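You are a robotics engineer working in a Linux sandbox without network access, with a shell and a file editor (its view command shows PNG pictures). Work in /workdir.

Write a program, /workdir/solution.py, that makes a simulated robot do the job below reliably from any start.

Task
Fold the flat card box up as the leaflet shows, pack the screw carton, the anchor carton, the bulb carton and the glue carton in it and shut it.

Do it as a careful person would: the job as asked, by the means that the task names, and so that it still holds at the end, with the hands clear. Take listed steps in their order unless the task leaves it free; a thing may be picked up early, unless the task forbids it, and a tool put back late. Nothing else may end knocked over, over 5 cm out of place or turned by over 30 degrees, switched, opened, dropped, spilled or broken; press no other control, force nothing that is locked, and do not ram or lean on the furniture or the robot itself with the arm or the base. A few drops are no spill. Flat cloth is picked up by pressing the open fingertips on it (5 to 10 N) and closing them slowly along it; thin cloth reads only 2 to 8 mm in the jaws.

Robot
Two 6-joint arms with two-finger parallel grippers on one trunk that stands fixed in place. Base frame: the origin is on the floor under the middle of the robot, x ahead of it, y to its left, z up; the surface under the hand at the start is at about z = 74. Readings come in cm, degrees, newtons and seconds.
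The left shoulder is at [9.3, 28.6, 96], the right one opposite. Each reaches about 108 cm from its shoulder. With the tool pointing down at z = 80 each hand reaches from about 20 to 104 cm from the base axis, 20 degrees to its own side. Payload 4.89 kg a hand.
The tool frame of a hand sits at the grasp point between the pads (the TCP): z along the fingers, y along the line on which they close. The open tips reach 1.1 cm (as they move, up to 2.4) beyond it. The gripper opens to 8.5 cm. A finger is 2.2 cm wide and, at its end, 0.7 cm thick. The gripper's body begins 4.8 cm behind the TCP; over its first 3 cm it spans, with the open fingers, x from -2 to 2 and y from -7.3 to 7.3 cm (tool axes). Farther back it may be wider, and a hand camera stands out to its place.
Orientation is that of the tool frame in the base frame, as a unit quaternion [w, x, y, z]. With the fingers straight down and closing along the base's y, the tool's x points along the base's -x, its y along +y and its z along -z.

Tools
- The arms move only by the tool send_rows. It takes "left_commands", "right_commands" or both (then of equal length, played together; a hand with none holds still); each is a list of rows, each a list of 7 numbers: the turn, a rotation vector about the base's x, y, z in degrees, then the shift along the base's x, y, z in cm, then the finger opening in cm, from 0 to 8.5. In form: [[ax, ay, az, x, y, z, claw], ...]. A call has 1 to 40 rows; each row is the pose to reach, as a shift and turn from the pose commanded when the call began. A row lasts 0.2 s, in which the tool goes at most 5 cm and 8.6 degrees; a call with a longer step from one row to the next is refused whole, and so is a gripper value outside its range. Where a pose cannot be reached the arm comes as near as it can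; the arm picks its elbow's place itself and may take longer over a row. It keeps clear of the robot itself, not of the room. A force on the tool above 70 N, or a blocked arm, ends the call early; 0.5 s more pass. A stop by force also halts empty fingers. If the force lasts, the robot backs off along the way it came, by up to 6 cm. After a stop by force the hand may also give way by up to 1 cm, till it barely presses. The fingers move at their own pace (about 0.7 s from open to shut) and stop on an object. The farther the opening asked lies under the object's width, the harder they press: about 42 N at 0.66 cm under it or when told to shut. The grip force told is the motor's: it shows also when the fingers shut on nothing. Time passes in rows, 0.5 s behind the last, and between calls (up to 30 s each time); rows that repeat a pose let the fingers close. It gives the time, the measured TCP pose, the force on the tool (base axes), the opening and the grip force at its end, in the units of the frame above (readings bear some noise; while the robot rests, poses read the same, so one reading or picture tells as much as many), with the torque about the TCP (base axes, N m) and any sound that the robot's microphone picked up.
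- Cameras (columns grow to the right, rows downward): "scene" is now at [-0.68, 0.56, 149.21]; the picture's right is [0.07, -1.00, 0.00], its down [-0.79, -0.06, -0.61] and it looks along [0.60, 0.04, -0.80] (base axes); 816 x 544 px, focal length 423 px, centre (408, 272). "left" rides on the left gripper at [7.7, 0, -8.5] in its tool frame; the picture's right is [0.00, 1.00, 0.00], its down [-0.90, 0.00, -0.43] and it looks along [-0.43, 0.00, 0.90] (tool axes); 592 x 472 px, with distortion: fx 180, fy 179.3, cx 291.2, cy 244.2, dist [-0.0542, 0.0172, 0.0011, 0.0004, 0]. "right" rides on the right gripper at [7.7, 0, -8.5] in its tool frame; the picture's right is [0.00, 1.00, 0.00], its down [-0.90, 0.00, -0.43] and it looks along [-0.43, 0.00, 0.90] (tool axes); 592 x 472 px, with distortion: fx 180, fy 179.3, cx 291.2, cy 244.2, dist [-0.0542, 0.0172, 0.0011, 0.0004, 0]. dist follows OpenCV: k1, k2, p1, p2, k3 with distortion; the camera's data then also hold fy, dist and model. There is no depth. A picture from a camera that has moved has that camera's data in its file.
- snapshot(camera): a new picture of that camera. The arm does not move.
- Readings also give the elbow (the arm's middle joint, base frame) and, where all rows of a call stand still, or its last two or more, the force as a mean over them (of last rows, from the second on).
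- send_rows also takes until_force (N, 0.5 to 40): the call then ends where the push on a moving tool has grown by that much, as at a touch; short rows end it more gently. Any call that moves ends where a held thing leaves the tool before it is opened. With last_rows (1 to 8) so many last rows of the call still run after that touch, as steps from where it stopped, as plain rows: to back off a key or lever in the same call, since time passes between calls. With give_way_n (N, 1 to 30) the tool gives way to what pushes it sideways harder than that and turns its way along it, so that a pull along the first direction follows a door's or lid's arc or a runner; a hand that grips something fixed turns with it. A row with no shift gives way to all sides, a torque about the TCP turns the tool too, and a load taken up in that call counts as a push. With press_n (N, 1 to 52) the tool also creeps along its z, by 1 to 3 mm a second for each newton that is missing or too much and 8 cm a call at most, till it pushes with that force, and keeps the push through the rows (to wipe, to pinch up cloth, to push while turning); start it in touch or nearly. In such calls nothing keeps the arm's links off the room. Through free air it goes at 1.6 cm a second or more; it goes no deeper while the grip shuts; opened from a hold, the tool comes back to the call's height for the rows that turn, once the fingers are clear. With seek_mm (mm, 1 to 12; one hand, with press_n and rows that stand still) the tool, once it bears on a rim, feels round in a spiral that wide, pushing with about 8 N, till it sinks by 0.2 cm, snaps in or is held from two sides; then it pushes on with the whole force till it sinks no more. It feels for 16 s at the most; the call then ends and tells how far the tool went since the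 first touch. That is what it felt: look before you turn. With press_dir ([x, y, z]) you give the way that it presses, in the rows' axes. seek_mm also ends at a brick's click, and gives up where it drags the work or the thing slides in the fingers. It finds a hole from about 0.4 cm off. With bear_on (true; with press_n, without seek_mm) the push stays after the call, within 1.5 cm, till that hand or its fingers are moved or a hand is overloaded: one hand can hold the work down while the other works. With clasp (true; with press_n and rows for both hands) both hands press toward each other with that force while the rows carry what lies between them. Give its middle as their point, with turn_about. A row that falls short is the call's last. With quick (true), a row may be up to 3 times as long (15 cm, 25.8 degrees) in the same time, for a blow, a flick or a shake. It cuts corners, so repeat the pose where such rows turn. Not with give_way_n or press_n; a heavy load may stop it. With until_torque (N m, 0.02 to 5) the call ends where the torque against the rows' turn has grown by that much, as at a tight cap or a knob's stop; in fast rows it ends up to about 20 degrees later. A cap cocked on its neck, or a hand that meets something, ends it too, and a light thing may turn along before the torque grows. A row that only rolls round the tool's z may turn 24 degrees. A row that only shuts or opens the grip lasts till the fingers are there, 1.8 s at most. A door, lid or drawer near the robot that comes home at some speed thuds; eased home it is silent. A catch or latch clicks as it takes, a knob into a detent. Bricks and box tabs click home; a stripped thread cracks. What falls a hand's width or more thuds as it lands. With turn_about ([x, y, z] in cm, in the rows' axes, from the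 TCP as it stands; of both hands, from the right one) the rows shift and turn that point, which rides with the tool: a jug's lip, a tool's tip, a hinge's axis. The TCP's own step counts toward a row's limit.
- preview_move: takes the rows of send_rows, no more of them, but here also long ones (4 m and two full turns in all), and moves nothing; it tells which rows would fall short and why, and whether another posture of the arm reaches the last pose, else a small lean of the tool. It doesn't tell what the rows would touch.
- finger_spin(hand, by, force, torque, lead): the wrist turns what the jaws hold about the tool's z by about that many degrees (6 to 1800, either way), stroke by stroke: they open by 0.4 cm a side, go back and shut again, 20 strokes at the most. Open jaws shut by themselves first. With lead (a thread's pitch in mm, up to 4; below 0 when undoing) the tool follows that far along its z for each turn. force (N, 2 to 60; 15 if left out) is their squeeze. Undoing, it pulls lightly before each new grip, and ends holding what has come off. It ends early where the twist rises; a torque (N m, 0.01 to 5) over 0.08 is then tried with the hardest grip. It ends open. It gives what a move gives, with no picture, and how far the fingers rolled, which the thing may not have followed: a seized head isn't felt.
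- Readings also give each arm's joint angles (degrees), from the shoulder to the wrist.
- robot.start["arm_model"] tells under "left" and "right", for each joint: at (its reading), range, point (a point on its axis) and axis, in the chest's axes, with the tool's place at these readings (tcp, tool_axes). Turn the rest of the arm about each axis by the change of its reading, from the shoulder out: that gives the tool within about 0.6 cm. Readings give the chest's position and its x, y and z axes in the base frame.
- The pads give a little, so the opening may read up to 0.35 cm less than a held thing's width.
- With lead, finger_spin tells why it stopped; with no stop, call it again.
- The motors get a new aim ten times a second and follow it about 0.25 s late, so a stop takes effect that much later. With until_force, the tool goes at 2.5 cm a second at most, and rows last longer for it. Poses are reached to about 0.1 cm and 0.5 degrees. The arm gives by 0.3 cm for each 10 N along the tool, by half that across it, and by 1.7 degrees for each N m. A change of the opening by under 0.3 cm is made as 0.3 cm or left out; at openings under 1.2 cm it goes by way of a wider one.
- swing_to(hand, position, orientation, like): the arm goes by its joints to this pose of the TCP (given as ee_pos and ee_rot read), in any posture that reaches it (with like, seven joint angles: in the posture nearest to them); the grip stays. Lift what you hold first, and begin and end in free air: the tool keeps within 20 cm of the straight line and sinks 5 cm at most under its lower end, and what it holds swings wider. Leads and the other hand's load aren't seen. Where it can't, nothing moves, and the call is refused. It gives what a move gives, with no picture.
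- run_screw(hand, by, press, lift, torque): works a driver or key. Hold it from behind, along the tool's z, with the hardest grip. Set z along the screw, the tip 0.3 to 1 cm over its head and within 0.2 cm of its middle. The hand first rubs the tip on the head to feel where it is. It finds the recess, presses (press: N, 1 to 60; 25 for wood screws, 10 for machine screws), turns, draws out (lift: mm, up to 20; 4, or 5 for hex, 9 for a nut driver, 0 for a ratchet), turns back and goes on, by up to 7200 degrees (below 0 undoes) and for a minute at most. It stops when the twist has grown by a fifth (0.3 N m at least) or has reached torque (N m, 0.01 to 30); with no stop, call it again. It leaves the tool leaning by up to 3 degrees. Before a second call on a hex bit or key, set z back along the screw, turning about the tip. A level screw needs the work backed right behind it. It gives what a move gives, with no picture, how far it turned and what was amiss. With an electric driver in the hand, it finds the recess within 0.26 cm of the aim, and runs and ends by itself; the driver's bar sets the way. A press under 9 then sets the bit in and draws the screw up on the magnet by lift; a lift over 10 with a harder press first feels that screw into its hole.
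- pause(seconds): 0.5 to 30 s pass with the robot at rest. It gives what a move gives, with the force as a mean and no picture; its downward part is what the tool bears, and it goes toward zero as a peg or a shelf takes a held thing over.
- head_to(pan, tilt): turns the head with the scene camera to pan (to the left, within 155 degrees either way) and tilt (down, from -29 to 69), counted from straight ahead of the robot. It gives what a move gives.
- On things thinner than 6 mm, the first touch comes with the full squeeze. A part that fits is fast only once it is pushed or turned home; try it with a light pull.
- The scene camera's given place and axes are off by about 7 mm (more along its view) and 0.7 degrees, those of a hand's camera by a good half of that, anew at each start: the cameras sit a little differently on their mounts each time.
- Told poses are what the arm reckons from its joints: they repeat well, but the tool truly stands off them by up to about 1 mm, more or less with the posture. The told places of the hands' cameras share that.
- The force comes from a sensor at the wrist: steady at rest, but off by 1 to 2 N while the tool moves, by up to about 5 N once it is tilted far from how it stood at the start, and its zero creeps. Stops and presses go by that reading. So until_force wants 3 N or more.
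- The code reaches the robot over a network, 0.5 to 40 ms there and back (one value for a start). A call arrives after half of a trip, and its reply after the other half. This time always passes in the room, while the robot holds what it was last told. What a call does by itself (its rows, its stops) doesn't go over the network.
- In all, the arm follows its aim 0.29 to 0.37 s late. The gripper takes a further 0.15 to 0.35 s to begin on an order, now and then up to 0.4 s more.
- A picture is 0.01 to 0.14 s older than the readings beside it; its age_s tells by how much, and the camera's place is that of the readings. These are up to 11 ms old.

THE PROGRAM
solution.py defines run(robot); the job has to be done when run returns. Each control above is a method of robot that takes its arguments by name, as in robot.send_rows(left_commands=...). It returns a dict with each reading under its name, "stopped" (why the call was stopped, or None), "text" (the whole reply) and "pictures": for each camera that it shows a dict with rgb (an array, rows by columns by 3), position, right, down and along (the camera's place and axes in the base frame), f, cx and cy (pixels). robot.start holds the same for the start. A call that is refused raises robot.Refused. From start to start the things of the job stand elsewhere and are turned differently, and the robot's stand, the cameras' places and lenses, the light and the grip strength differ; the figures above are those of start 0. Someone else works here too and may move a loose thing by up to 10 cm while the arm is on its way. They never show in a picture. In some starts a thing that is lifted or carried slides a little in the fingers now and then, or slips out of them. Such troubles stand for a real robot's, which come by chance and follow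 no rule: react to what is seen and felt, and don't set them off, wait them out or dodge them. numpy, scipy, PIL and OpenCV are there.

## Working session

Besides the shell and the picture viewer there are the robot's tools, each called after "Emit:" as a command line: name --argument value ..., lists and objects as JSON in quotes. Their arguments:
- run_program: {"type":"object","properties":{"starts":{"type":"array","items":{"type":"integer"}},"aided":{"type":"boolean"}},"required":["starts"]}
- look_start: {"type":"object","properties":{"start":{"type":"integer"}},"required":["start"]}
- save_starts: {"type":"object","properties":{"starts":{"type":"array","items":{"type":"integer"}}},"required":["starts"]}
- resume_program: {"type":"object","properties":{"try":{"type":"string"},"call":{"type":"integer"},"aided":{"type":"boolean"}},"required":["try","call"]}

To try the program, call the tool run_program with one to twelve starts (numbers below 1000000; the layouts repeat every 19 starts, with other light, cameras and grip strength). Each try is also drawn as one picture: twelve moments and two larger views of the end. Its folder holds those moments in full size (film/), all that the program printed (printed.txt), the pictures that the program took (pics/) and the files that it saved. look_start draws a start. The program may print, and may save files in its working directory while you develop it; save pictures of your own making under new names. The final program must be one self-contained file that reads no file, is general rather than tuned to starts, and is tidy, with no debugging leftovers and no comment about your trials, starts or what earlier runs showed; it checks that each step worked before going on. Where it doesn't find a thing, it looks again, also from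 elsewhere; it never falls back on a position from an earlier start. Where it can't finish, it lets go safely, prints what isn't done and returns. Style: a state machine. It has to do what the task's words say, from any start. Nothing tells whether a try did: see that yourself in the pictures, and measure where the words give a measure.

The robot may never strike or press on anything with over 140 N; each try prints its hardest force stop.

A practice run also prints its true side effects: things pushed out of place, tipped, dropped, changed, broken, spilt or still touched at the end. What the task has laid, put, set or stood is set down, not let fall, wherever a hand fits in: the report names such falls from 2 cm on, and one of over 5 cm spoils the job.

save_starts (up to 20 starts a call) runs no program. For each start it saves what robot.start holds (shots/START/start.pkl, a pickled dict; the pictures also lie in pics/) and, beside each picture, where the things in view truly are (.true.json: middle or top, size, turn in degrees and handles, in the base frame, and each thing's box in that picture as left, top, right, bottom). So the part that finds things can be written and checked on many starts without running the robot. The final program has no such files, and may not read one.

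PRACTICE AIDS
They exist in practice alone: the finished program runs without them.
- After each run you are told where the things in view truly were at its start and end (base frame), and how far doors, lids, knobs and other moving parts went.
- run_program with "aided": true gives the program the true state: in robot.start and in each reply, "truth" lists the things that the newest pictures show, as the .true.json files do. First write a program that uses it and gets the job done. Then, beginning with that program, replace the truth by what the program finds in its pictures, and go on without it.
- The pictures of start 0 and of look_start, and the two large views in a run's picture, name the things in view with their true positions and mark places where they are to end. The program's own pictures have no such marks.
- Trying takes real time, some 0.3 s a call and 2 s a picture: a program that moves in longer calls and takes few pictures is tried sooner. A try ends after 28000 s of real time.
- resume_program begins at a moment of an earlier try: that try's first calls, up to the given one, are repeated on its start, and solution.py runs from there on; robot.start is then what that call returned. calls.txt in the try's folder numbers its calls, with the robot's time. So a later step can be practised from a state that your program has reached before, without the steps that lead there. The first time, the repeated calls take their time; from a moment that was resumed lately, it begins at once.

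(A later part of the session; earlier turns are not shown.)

```bash
cd /workdir; ls runs/*; ls runs/002_start0/pics; cat runs/002_start0/calls.txt | cut -c1-200; grep -E "right_ee|right_joint|right joints|name" runs/002_start0/printed.txt | cut -c1-400; grep -v -E "^(left_|right_|chest|head|clock|dict|\[|\{)" runs/002_start0/printed.txt
```

```text
calls.txt
film
film.png
pics
pics.pkl
printed.txt
solution.py
000_left.json
000_left.png
000_right.json
000_right.png
000_scene.json
000_scene.png
002_right.json
002_right.png
004_right.json
004_right.png
006_right.json
006_right.png
009_right.json
009_right.png
011_right.json
011_right.png
013_right.json
013_right.png
016_right.json
016_right.png
018_right.json
018_right.png
022_right.json
022_right.png
024_right.json
024_right.png
026_right.json
026_right.png
028_right.json
028_right.png
030_right.json
030_right.png
033_right.json
033_right.png
037_scene.json
037_scene.png
1 2.1 s send_rows
2 2.1 s snapshot
3 3.5 s send_rows
4 3.5 s snapshot
5 5.0 s send_rows
6 5.0 s snapshot
7 6.6 s send_rows
8 6.6 s snapshot
9 9.6 s send_rows
10 9.6 s snapshot
11 11.0 s send_rows
12 11.0 s snapshot
13 14.1 s send_rows
14 14.1 s snapshot
15 15.3 s send_rows
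16 15.3 s snapshot
17 17.8 s send_rows
18 21.5 s send_rows
19 21.5 s snapshot
20 22.8 s send_rows
21 22.8 s snapshot
22 23.6 s send_rows
23 23.6 s snapshot
24 24.6 s send_rows
25 24.6 s snapshot
26 25.9 s send_rows
27 25.9 s snapshot
28 27.1 s send_rows
29 27.1 s snapshot
30 32.2 s send_rows
31 35.0 s send_rows
32 35.0 s snapshot
{'name': 'flat card box', 'centre': [48.1, -4.9, 74.1], 'size': [18.3, 19.3, 0.3], 'yaw': -175.0, 'tilt': 0, 'foot_top_z': [74.0, 74.3]}
{'name': 'screw carton', 'centre': [75.0, 27.9, 75.9], 'size': [6.0, 4.0, 2.0], 'yaw': -90.0, 'tilt': 0, 'foot_top_z': [74.9, 76.9]}
{'name': 'flat card box inside', 'top': [48.2, -5.1, 74.3], 'size': [15.6, 15.6], 'yaw': -175.0}
{'name': 'anchor carton', 'centre': [67.9, 27.5, 75.9], 'size': [6.0, 4.0, 2.0], 'yaw': -87.0, 'tilt': 0, 'foot_top_z': [74.9, 76.9]}
{'name': 'bulb carton', 'centre': [60.7, 27.1, 76.2], 'size': [7.0, 2.6, 2.6], 'yaw': -84.0, 'tilt': 0, 'foot_top_z': [74.9, 77.5]}
{'name': 'glue carton', 'centre': [53.5, 26.7, 75.8], 'size': [7.5, 2.8, 1.8], 'yaw': -90.0, 'tilt': 0, 'foot_top_z': [74.9, 76.7]}
{'name': 'flat card box left side', 'centre': [59.8, -4.0, 74.1], 'moves': 'turns', 'axis': [0.08, -1.0, 0.0], 'pivot': [57.3, -4.2, 74.1], 'now': 0.0, 'shut_open': [90.0, 0.0]}
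{'name': 'flat card box left back ear', 'centre': [60.8, -16.1, 74.1], 'handles': [[60.0, -18.4, 74.1]], 'moves': 'turns', 'axis': [-1.0, -0.08, 0.0], 'pivot': [60.6, -13.3, 74.1], 'now': 0.0, 'shut_open': [90.0, 0.0]}
{'name': 'flat card box back wall', 'centre': [49.2, -17.1, 74.1], 'moves': 'turns', 'axis': [-1.0, -0.08, 0.0], 'pivot': [48.9, -14.6, 74.1], 'now': -0.0, 'shut_open': [90.0, 0.0]}
{'name': 'box leaflet', 'centre': [78.6, -17.1, 87.3], 'size': [42.0, 19.3, 26.5], 'yaw': -96.0, 'tilt': 0, 'foot_top_z': [74.0, 100.5]}
{'name': 'flat card box left front ear', 'centre': [58.8, 8.2, 74.1], 'handles': [[57.6, 10.4, 74.1]], 'moves': 'turns', 'axis': [1.0, 0.08, 0.0], 'pivot': [59.1, 5.3, 74.1], 'now': -0.0, 'shut_open': [90.0, 0.0]}
{'name': 'flat card box front wall', 'centre': [47.1, 7.2, 74.1], 'moves': 'turns', 'axis': [1.0, 0.08, 0.0], 'pivot': [47.3, 4.7, 74.1], 'now': -0.0, 'shut_open': [90.0, 0.0]}
{'name': 'flat card box left lid wing', 'centre': [60.8, -28.3, 74.1], 'handles': [[62.4, -29.3, 74.1]], 'moves': 'turns', 'axis': [0.08, -1.0, 0.0], 'pivot': [58.8, -28.1, 74.1], 'now': 0.0, 'shut_open': [90.0, 0.0]}
{'name': 'flat card box right side', 'centre': [36.5, -5.9, 74.1], 'moves': 'turns', 'axis': [-0.08, 1.0, 0.0], 'pivot': [39.0, -5.7, 74.1], 'now': 0.0, 'shut_open': [90.0, 0.0]}
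{'name': 'flat card box right back ear', 'centre': [37.5, -18.0, 74.1], 'handles': [[38.1, -20.2, 74.1]], 'moves': 'turns', 'axis': [-1.0, -0.08, 0.0], 'pivot': [37.2, -15.2, 74.1], 'now': 0.0, 'shut_open': [90.0, 0.0]}
{'name': 'flat card box lid', 'centre': [50.1, -28.8, 74.1], 'moves': 'turns', 'axis': [-1.0, -0.08, 0.0], 'pivot': [49.4, -19.7, 74.1], 'now': 0.0, 'shut_open': [90.0, 0.0]}
right_ee_pos: [49.96, 10.04, 82.91]
right_ee_rot: [0.0, 0.0, 1.0, -0.002]
right_joint angles: [38.5, 36.3, 0.0, 89.7, 125.9, 90.1, 38.5]
right joints allow a turn about the tool's z of: [130.0, -210.0]
right_ee_pos: [49.97, -4.97, 86.0]
right_ee_rot: [0.0, 0.0, 1.0, 0.002]
right_joint angles: [26.6, 21.9, 0.0, 108.2, 130.2, 89.8, 26.6]
right joints allow a turn about the tool's z of: [140.0, -200.0]
right_ee_pos: [49.97, -17.0, 82.96]
right_ee_rot: [0.0, 0.0, 1.0, 0.002]
right_joint angles: [14.2, 17.5, 0.0, 121.0, 138.6, 89.9, 14.2]
right joints allow a turn about the tool's z of: [160.0, -190.0]
right_ee_pos: [49.93, -34.99, 82.99]
right_ee_rot: [0.0, 0.0, 1.0, 0.002]
right_joint angles: [-8.6, 10.7, 0.0, 130.6, 141.3, 89.8, -8.6]
right joints allow a turn about the tool's z of: [180.0, -160.0]
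right_ee_pos: [55.95, 8.03, 79.03]
right_ee_rot: [0.0, 0.0, 1.0, -0.001]
right_joint angles: [34.1, 42.3, 0.0, 85.8, 128.0, 90.0, 34.1]
right joints allow a turn about the tool's z of: [140.0, -210.0]
right_ee_pos: [43.99, 8.04, 78.99]
right_ee_rot: [0.001, 0.0, 1.0, 0.0]
right_joint angles: [40.5, 34.2, 0.0, 101.4, 135.7, 90.1, 40.5]
right joints allow a turn about the tool's z of: [130.0, -210.0]
right_ee_pos: [57.0, -38.02, 79.02]
right_ee_rot: [-0.001, 0.0, 1.0, 0.002]
right_joint angles: [-10.8, 23.0, 0.0, 121.5, 144.4, 89.8, -10.8]
right joints allow a turn about the tool's z of: [180.0, -160.0]
right_ee_pos: [46.0, -37.97, 79.01]
right_ee_rot: [0.002, 0.0, 1.0, 0.0]
right_joint angles: [-13.8, 12.2, 0.0, 139.1, 151.4, 89.9, -13.7]
right joints allow a turn about the tool's z of: [180.0, -160.0]
right_ee_pos: [54.96, -14.95, 99.99]
right_ee_rot: [-0.001, 0.0, 1.0, -0.001]
right_joint angles: [15.1, 10.3, 0.0, 100.0, 110.2, 90.1, 15.1]
right joints allow a turn about the tool's z of: [160.0, -190.0]
right_ee_pos: [58.18, -15.33, 93.58]
right_ee_rot: [0.03, 0.62, -0.549, 0.56]
right_joint angles: [35.7, 33.5, 0.0, 113.3, 169.7, 156.2, -76.3]
right joints allow a turn about the tool's z of: [100.0, 0.0]
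right_ee_pos: [66.2, -6.81, 92.56]
right_ee_rot: [0.032, 0.618, -0.55, 0.561]
right_joint angles: [37.6, 43.9, 0.0, 92.1, 154.1, 157.1, -71.1]
right joints allow a turn about the tool's z of: [100.0, 0.0]
right_ee_pos: [65.92, -9.94, 92.53]
right_ee_rot: [0.029, 0.62, -0.549, 0.56]
right_joint angles: [35.6, 42.6, 0.0, 96.7, 162.7, 156.1, -76.7]
right joints allow a turn about the tool's z of: [100.0, 0.0]
right_ee_pos: [65.9, -9.92, 87.58]
right_ee_rot: [0.03, 0.619, -0.549, 0.561]
right_joint angles: [35.6, 47.9, 0.0, 96.5, 167.5, 156.3, -76.5]
right joints allow a turn about the tool's z of: [100.0, 0.0]
right_ee_pos: [66.86, 0.08, 87.59]
right_ee_rot: [0.031, 0.619, -0.549, 0.561]
right_joint angles: [41.7, 52.4, 0.0, 80.9, 142.2, 158.1, -61.0]
right joints allow a turn about the tool's z of: [80.0, -10.0]
right_ee_pos: [67.89, 9.03, 87.55]
right_ee_rot: [0.031, 0.619, -0.549, 0.561]
right_joint angles: [46.0, 59.7, 0.0, 62.1, 119.7, 158.3, -49.4]
right joints allow a turn about the tool's z of: [70.0, -20.0]
right_ee_pos: [49.86, 1.09, 108.5]
right_ee_rot: [0.015, 0.384, 0.855, 0.35]
right_joint angles: [21.5, 1.5, 0.0, 114.3, 148.8, 64.1, 77.7]
right joints allow a turn about the tool's z of: [90.0, -250.0]
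right_ee_pos: [44.88, -38.88, 108.56]
right_ee_rot: [0.016, 0.383, 0.855, 0.349]
right_joint angles: [-42.7, -24.7, 0.0, 122.7, 84.6, 50.9, 0.8]
right joints allow a turn about the tool's z of: [170.0, -170.0]
right joints allow a turn about the tool's z of: [130.0, -210.0]
right joints allow a turn about the tool's z of: [140.0, -200.0]
right joints allow a turn about the tool's z of: [160.0, -190.0]
right joints allow a turn about the tool's z of: [180.0, -160.0]
right joints allow a turn about the tool's z of: [140.0, -210.0]
right joints allow a turn about the tool's z of: [130.0, -210.0]
right joints allow a turn about the tool's z of: [180.0, -160.0]
right joints allow a turn about the tool's z of: [180.0, -160.0]
right joints allow a turn about the tool's z of: [160.0, -190.0]
right hand out of reach, approached as far as the arm can: row 15 (row 15: the arm would meet the robot's body; short by 0.4 cm and 7.0 degrees)
right joints allow a turn about the tool's z of: [100.0, 0.0]
right joints allow a turn about the tool's z of: [100.0, 0.0]
right hand out of reach, approached as far as the arm can: row 1 (row 1: the arm would meet the robot's body; short by 0.7 cm and 0.0 degrees)
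right joints allow a turn about the tool's z of: [100.0, 0.0]
right joints allow a turn about the tool's z of: [100.0, 0.0]
right joints allow a turn about the tool's z of: [80.0, -10.0]
right joints allow a turn about the tool's z of: [70.0, -20.0]
right joints allow a turn about the tool's z of: [90.0, -250.0]
right joints allow a turn about the tool's z of: [170.0, -170.0]
```

View /workdir/runs/002_start0/film.png

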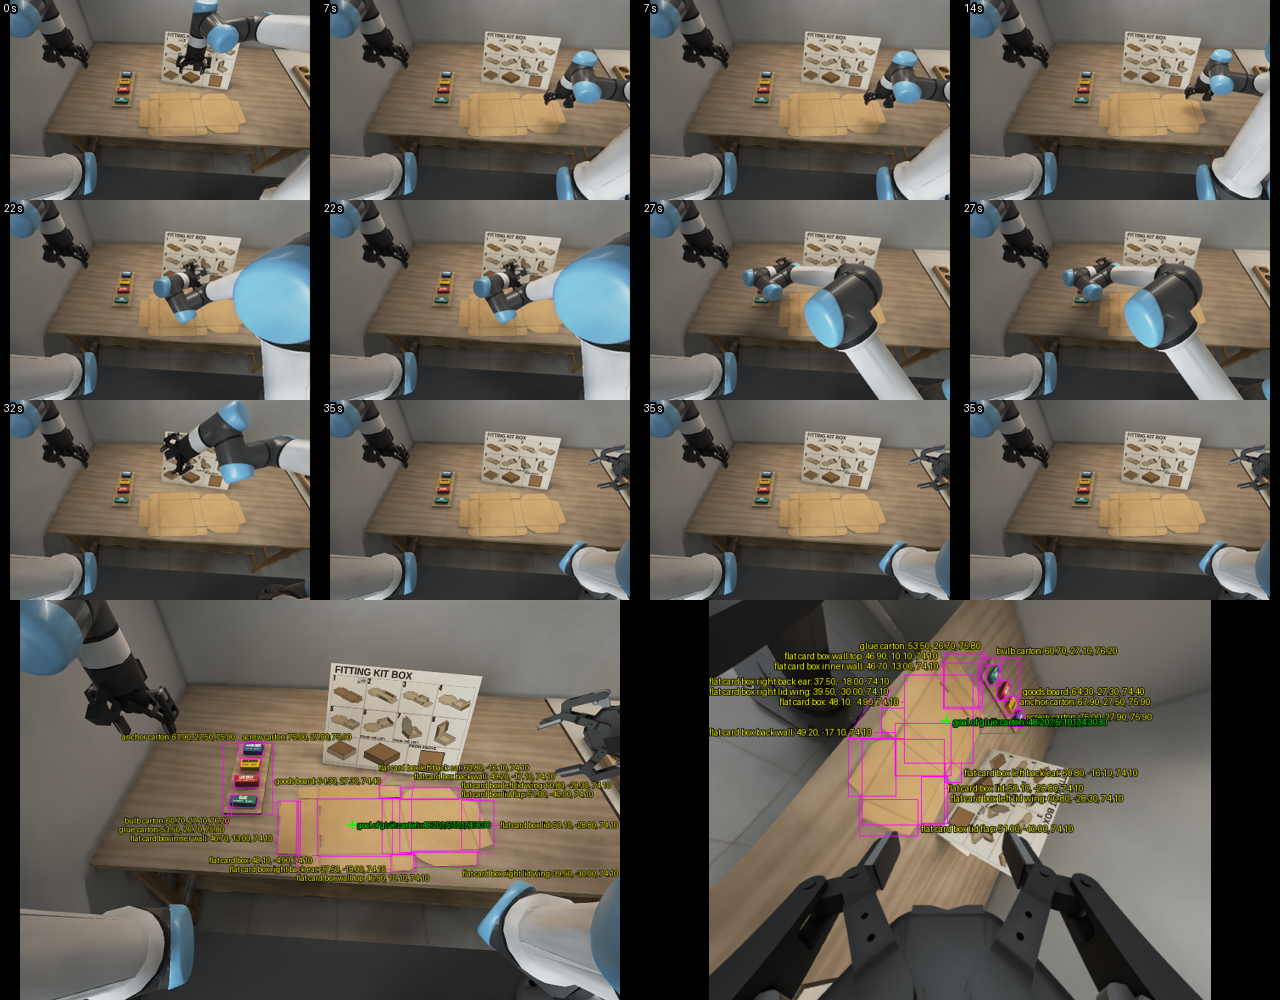

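```bash
cd /workdir; cat > dev/mont.py <<'E'
import sys,cv2,numpy as np,glob,os
def mont(files,out,cols=3,scale=1.0,crop=None):
    ims=[]
    for f in files:
        im=cv2.imread(f)
        if crop: im=im[crop[1]:crop[3],crop[0]:crop[2]]
        im=cv2.resize(im,None,fx=scale,fy=scale,interpolation=cv2.INTER_CUBIC if scale>1 else cv2.INTER_AREA)
        cv2.putText(im,os.path.basename(f)[:-4],(4,16),0,0.5,(0,255,0),1)
        ims.append(im)
    H=max(i.shape[0] for i in ims);W=max(i.shape[1] for i in ims)
    ims=[cv2.copyMakeBorder(i,0,H-i.shape[0],0,W-i.shape[1],0) for i in ims]
    while len(ims)%cols: ims.append(ims[0]*0)
    cv2.imwrite(out,np.vstack([np.hstack(ims[i:i+cols]) for i in range(0,len(ims),cols)]))
if __name__=='__main__':
    mont(sys.argv[3:],'/workdir/dev/m.png',int(sys.argv[1]),float(sys.argv[2]))
E
P=runs/002_start0/pics; python3 dev/mont.py 3 1 $P/002_right.png $P/004_right.png $P/006_right.png $P/009_right.png $P/011_right.png $P/016_right.png $P/022_right.png $P/024_right.png $P/028_right.png
```

```text
(no output)
```

View /workdir/dev/m.png

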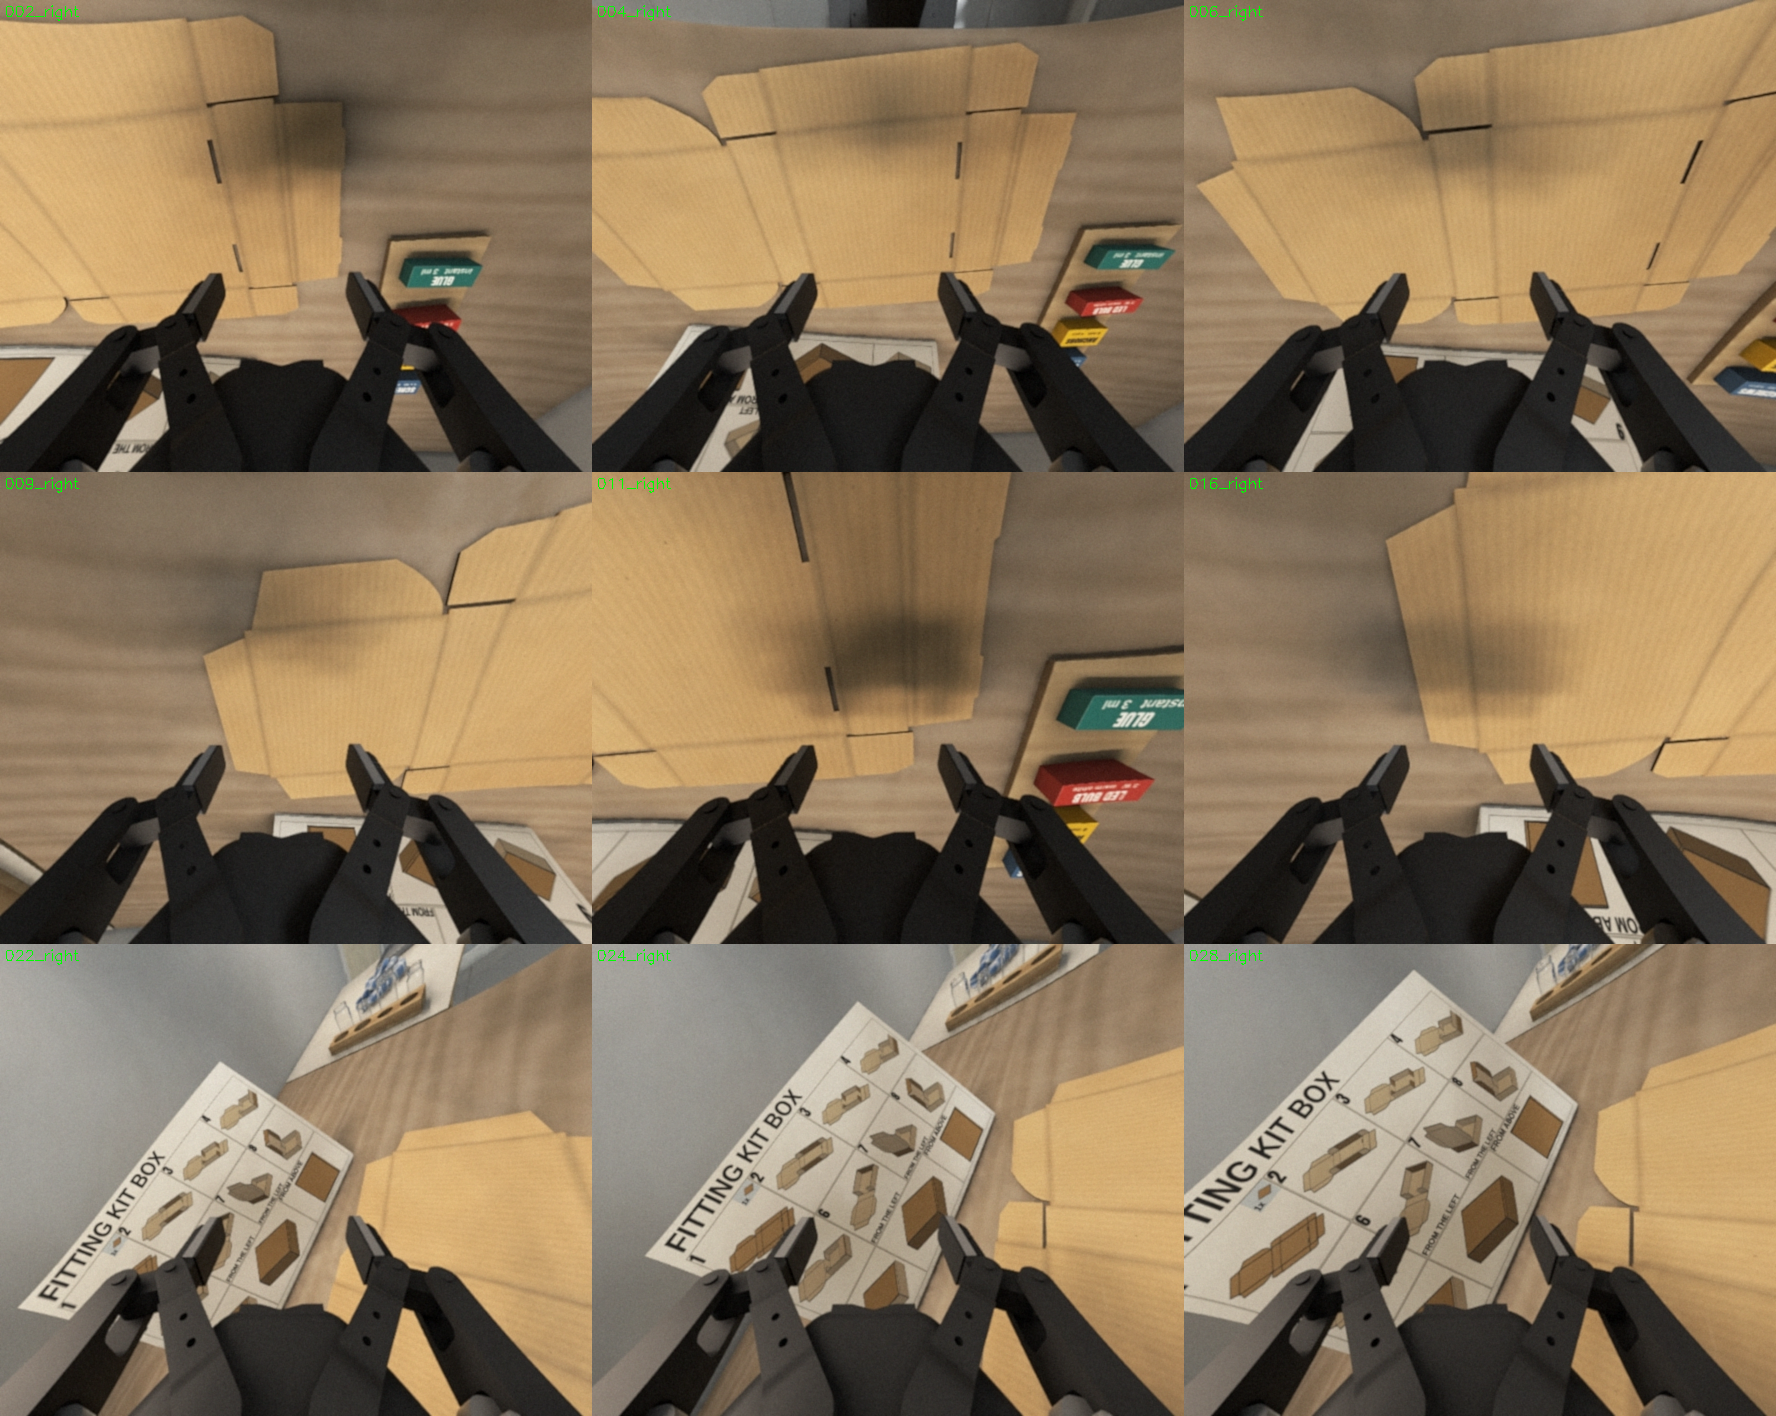

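```bash
cd /workdir; python3 -m pip list 2>/dev/null | head -60; which gcc g++ cc
cat > solution.py <<'E'
import numpy as np, pickle
from scipy.spatial.transform import Rotation as R
def run(robot):
    st={}
    for h in ('left','right'):
        q=robot.start[h+'_ee_rot']
        st[h]=[np.array(robot.start[h+'_ee_pos']),R.from_quat([q[1],q[2],q[3],q[0]])]
    def go(h,p,r,w=8.5):
        p0,r0=st[h]; d=np.array(p)-p0; rv=(r*r0.inv()).as_rotvec(degrees=True)
        n=int(max(np.linalg.norm(d)/4,np.linalg.norm(rv)/8))+1
        rows=[[*(rv*k/n),*(d*k/n),w] for k in range(1,n+1)]
        rep=robot.send_rows(**{h+'_commands':rows})
        st[h]=[np.array(p,float),r]
        if 'reach' in rep['text']: print(rep['text'])
        return rep
    def ori(z,x):
        z=np.array(z,float);z/=np.linalg.norm(z);x=np.array(x,float);x-=z*(x@z);x/=np.linalg.norm(x)
        return R.from_matrix(np.c_[x,np.cross(z,x),z])
    D=ori([0,0,-1],[-1,0,0])
    pics=[]
    def snap(c):
        r=robot.snapshot(camera=c); pics.append((r['pictures'][c],{k:v for k,v in r.items() if k!='pictures'}))
    F=ori([0.6,-0.05,-0.8],[-1,0,0])
    for p in [(70,-17,93),(72,-6,93),(71,-27,93),(68,-27,85),(70,-6,85),(68,-16,81)]:
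        go('right',p,F); snap('right')
    r=go('right',(50,-10,92),D)
    print({k:v for k,v in r.items() if k not in('pictures','truth','text')})
    # gripper shape
    go('left',(50,8,88),ori([0,-0.7,-0.7],[0,1,0.]) if 0 else ori([0,-1,-0.3],[-1,0,0]))
    X=ori([0,0,-1],[0,-1,0])
    go('right',(50,0,86),X)
    for w in (8.5,6,4,2,1,0):
        r=go('right',(50,0,86),X,w); r=go('right',(50,0,86),X,w); snap('left'); pics[-1]+=({k:v for k,v in r.items() if k!='pictures'},)
    for p,o,w in (((50,-5,78),X,0),((50,-5,78),X,8.5),((50,-5,78),D,0),((50,0,86),D,0)):
        r=go('right',p,o,w);r=go('right',p,o,w); snap('left'); pics[-1]+=({k:v for k,v in r.items() if k!='pictures'},)
    snap('scene')
    pickle.dump(pics,open('pics.pkl','wb'))
E
```

```text
which: no gcc in (/usr/local/sbin:/usr/local/bin:/usr/sbin:/usr/bin:/sbin:/bin)
which: no g++ in (/usr/local/sbin:/usr/local/bin:/usr/sbin:/usr/bin:/sbin:/bin)
which: no cc in (/usr/local/sbin:/usr/local/bin:/usr/sbin:/usr/bin:/sbin:/bin)
```

Emit:
run_program --starts '[0]' --aided true

```text
start 0: the program ran to its end; ended at 40 s after 46 calls; force stops 0; side effects: none; picture: runs/003_start0/film.png
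truly, at the start (base frame, cm): flat card box middle [48.1, -4.9, 74.1], turned -175.0 degrees; screw carton middle [75.0, 27.9, 75.9], turned -90.0 degrees; flat card box inside top [48.2, -5.1, 74.3], turned -175.0 degrees; anchor carton middle [67.9, 27.5, 75.9], turned -87.0 degrees; bulb carton middle [60.7, 27.1, 76.2], turned -84.0 degrees; glue carton middle [53.5, 26.7, 75.8], turned -90.0 degrees; flat card box left side middle [59.8, -4.0, 74.1], turned to 0.0 degrees (shut 90.0, open 0.0); flat card box left back ear middle [60.8, -16.1, 74.1], turned to 0.0 degrees (shut 90.0, open 0.0); flat card box back wall middle [49.2, -17.1, 74.1], turned to -0.0 degrees (shut 90.0, open 0.0); box leaflet middle [78.6, -17.1, 87.3], turned -96.0 degrees; flat card box left front ear middle [58.8, 8.2, 74.1], turned to -0.0 degrees (shut 90.0, open 0.0); flat card box front wall middle [47.1, 7.2, 74.1], turned to -0.0 degrees (shut 90.0, open 0.0); flat card box left lid wing middle [60.8, -28.3, 74.1], turned to 0.0 degrees (shut 90.0, open 0.0); flat card box right side middle [36.5, -5.9, 74.1], turned to 0.0 degrees (shut 90.0, open 0.0); flat card box right back ear middle [37.5, -18.0, 74.1], turned to 0.0 degrees (shut 90.0, open 0.0); flat card box lid middle [50.1, -28.8, 74.1], turned to 0.0 degrees (shut 90.0, open 0.0)
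truly, at the end (base frame, cm): flat card box middle [48.1, -4.9, 74.1], turned -175.0 degrees; screw carton middle [75.0, 27.9, 75.9], turned -90.0 degrees; flat card box inside top [48.2, -5.1, 74.3], turned -175.0 degrees; anchor carton middle [67.9, 27.5, 75.9], turned -87.0 degrees; bulb carton middle [60.7, 27.1, 76.2], turned -84.0 degrees; glue carton middle [53.5, 26.7, 75.8], turned -90.0 degrees; flat card box front wall middle [47.1, 7.2, 74.1], turned to -0.0 degrees (shut 90.0, open 0.0); flat card box wall top middle [46.9, 10.1, 74.1], turned to -0.0 degrees (shut 90.0, open 0.0); flat card box inner wall middle [46.7, 13.0, 74.1], turned to 0.0 degrees (shut 90.0, open 0.0); flat card box left side middle [59.8, -4.0, 74.1], turned to 0.0 degrees (shut 90.0, open 0.0); flat card box left front ear middle [58.8, 8.2, 74.1], turned to -0.0 degrees (shut 90.0, open 0.0); flat card box right side middle [36.5, -5.9, 74.1], turned to 0.0 degrees (shut 90.0, open 0.0); flat card box right front ear middle [35.5, 6.3, 74.1], turned to -0.0 degrees (shut 90.0, open 0.0); flat card box back wall middle [49.2, -17.1, 74.1], turned to -0.0 degrees (shut 90.0, open 0.0); flat card box left back ear middle [60.8, -16.1, 74.1], turned to 0.0 degrees (shut 90.0, open 0.0); flat card box right back ear middle [37.5, -18.0, 74.1], turned to 0.0 degrees (shut 90.0, open 0.0)
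truly, parts that move: flat card box left side turns from 90 (shut) to 0 (open) degrees: 0 at the start, 0 to 0 on the way, 0 at the end; flat card box left back ear turns from 90 (shut) to 0 (open) degrees: 0 at the start, 0 to 0 on the way, 0 at the end; flat card box back wall turns from 90 (shut) to 0 (open) degrees: -0 at the start, -0 to -0 on the way, -0 at the end; flat card box left front ear turns from 90 (shut) to 0 (open) degrees: -0 at the start, -0 to -0 on the way, -0 at the end; flat card box front wall turns from 90 (shut) to 0 (open) degrees: -0 at the start, -0 to -0 on the way, -0 at the end; flat card box left lid wing turns from 90 (shut) to 0 (open) degrees: 0 at the start, 0 to 0 on the way, 0 at the end; flat card box right side turns from 90 (shut) to 0 (open) degrees: 0 at the start, 0 to 0 on the way, 0 at the end; flat card box right back ear turns from 90 (shut) to 0 (open) degrees: 0 at the start, 0 to 0 on the way, 0 at the end
{'stopped': None, 'clock': 10.9, 'left_ee_pos': [46.36, 38.16, 107.24], 'left_ee_rot': [0.0, 0.0, 1.0, 0.0], 'left_ft_force': [0.6, -0.4, -0.3], 'left_moment': [0.05, 0.09, 0.01], 'left_width': 8.52, 'left_grip_force': 0.2, 'left_joint angles': [-13.9, -14.3, 0.0, 112.7, 98.4, 90.0, -13.9], 'left_elbow': [-4.0, 38.8, 137.19], 'right_ee_pos': [49.93, -9.99, 92.03], 'right_ee_rot': [0.003, -0.001, 1.0, -0.002], 'right_ft_force': [-0.4, 0.3, -0.4], 'right_moment': [-0.01, -0.05, 0.0], 'right_width': 8.52, 'right_grip_force': 0.1, 'right_joint angles': [21.9, 13.2, 0.0, 109.5, 122.9, 90.3, 21.8], 'right_elbow': [14.7, -37.7, 137.41], "right joints allow a turn about the tool's z of": [150.0, -190.0], 'chest position': [-0.01, -0.0, 95.99], 'chest axes': [[1.0, -0.0001, 0.0], [0.0001, 1.0, 0.0], [0.0, 0.0, 1.0]], 'head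 pan, tilt': [4.1, 52.7]}
```

```bash
cd /workdir; cat > dev/cam.py <<'E'
import numpy as np, cv2
def project(c,P):
    P=np.asarray(P,float); d=P-np.asarray(c['position'])
    z=d@np.asarray(c['along']); z=np.maximum(z,1e-3); x=d@np.asarray(c['right'])/z; y=d@np.asarray(c['down'])/z
    if c.get('dist') is not None:
        k1,k2,p1,p2,k3=c['dist']; r2=x*x+y*y; g=1+k1*r2+k2*r2*r2+k3*r2**3
        x,y=x*g+2*p1*x*y+p2*(r2+2*x*x),y*g+p1*(r2+2*y*y)+2*p2*x*y
    return np.stack([c['f']*x+c['cx'],c.get('fy',c['f'])*y+c['cy']],-1)
def rect(c,o,u,v,W,H,s):
    a,b=np.meshgrid(np.arange(int(W*s))/s,np.arange(int(H*s))/s)
    P=np.asarray(o)+a[...,None]*np.asarray(u)+b[...,None]*np.asarray(v)
    p=project(c,P).astype(np.float32)
    return cv2.remap(np.ascontiguousarray(c['rgb'][:,:,::-1]),p[...,0],p[...,1],cv2.INTER_CUBIC)
E
python3 - <<'E'
import sys; sys.path.insert(0,'dev')
from cam import *
import pickle
P=pickle.load(open('runs/003_start0/pics.pkl','rb'))
ims=[cv2.resize(cv2.rotate(p[0]['rgb'][:340,:,::-1].copy(),cv2.ROTATE_180),None,fx=1.6,fy=1.6,interpolation=cv2.INTER_CUBIC) for p in P[:6]]
cv2.imwrite('dev/m.png',np.vstack([np.hstack(ims[i:i+2]) for i in (0,2,4)]))
E
```

```text
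(no output)
```

View /workdir/dev/m.png

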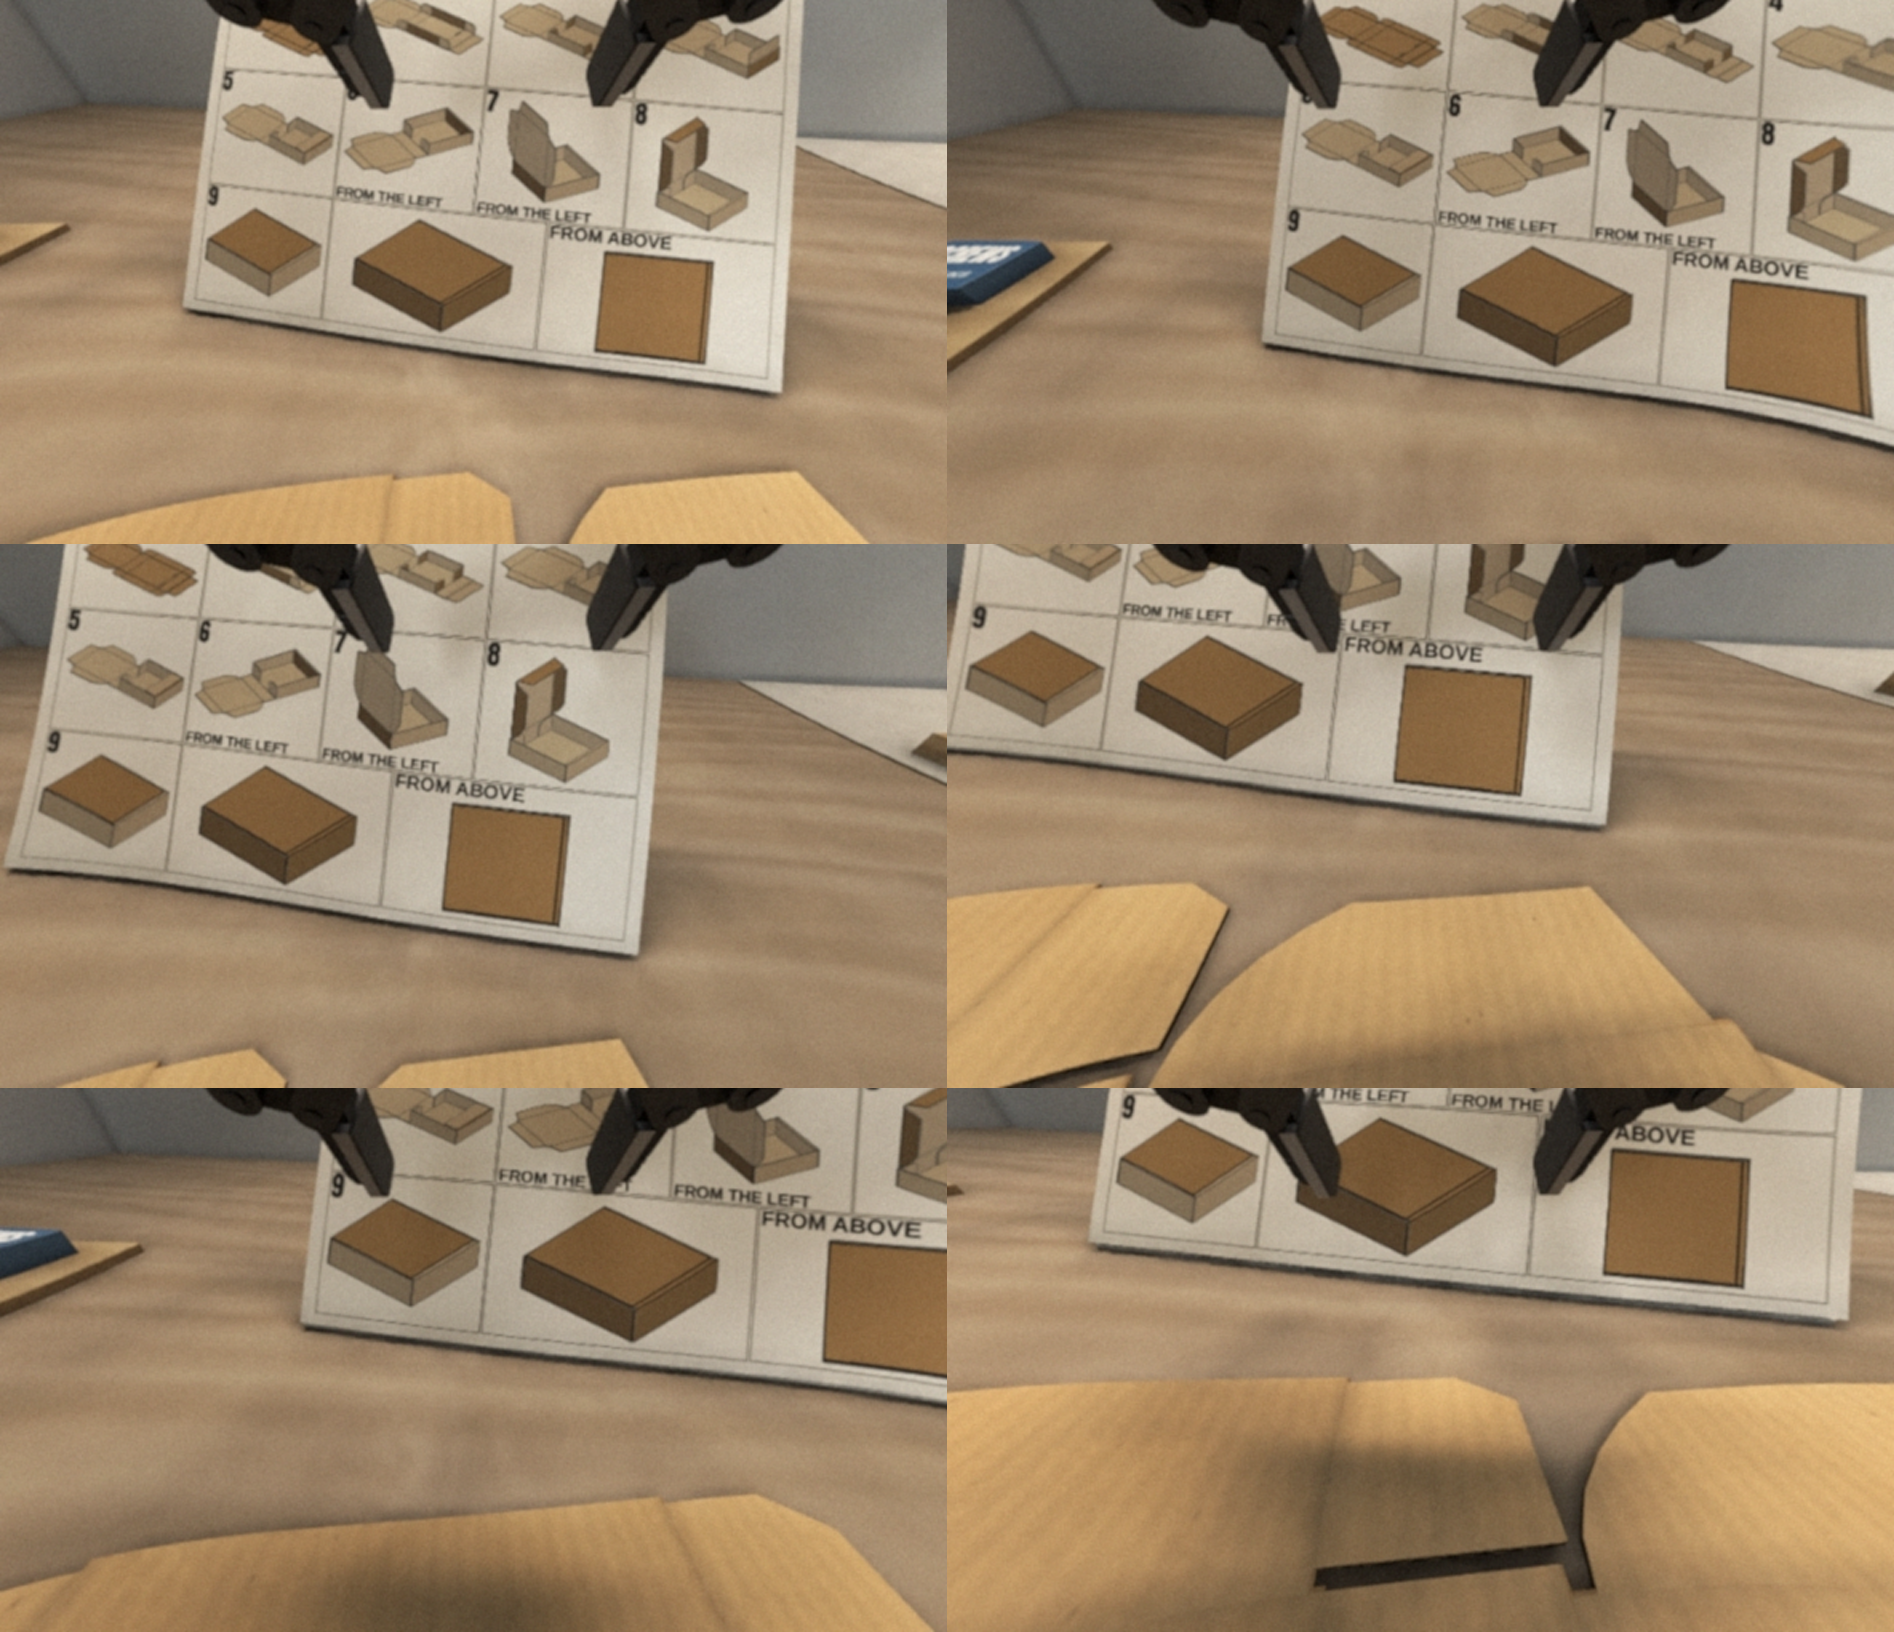

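```bash
cd /workdir; python3 - <<'E'
import sys; sys.path.insert(0,'dev')
from cam import *
import pickle
P=pickle.load(open('runs/003_start0/pics.pkl','rb'))
ims=[p[0]['rgb'][:,:,::-1].copy() for p in P[6:16]]
ims=[ims[i] for i in (0,2,5,6,7,8)]
cv2.imwrite('dev/m.png',np.vstack([np.hstack(ims[i:i+3]) for i in (0,3)]))
Q=pickle.load(open('runs/002_start0/pics.pkl','rb'))
a=np.radians(4.7); u=np.array([np.cos(a),np.sin(a),0]); v=np.array([-np.sin(a),np.cos(a),0]); o=np.array([48.13,-4.95,74.3])
s=28
outs=[]
for c,y0 in ((Q[0],24),(Q[3],-8)):
    im=rect(c,o+16*u+y0*v,-v,-u,32,32,s)
    for k in range(-16,17,2):
        y=int((16-k)*s); cv2.line(im,(0,y),(8,y),(255,0,0),1); cv2.putText(im,str(k),(10,y+4),0,0.4,(255,0,0))
        for j in range(0,33,2): cv2.circle(im,(j*s,y),1,(255,0,0),-1)
    for j in range(0,33,2): cv2.putText(im,str(y0-j),(j*s-6,12),0,0.4,(255,0,0))
    outs.append(im)
cv2.imwrite('dev/m2.png',np.hstack(outs))
E
```

```text
(no output)
```

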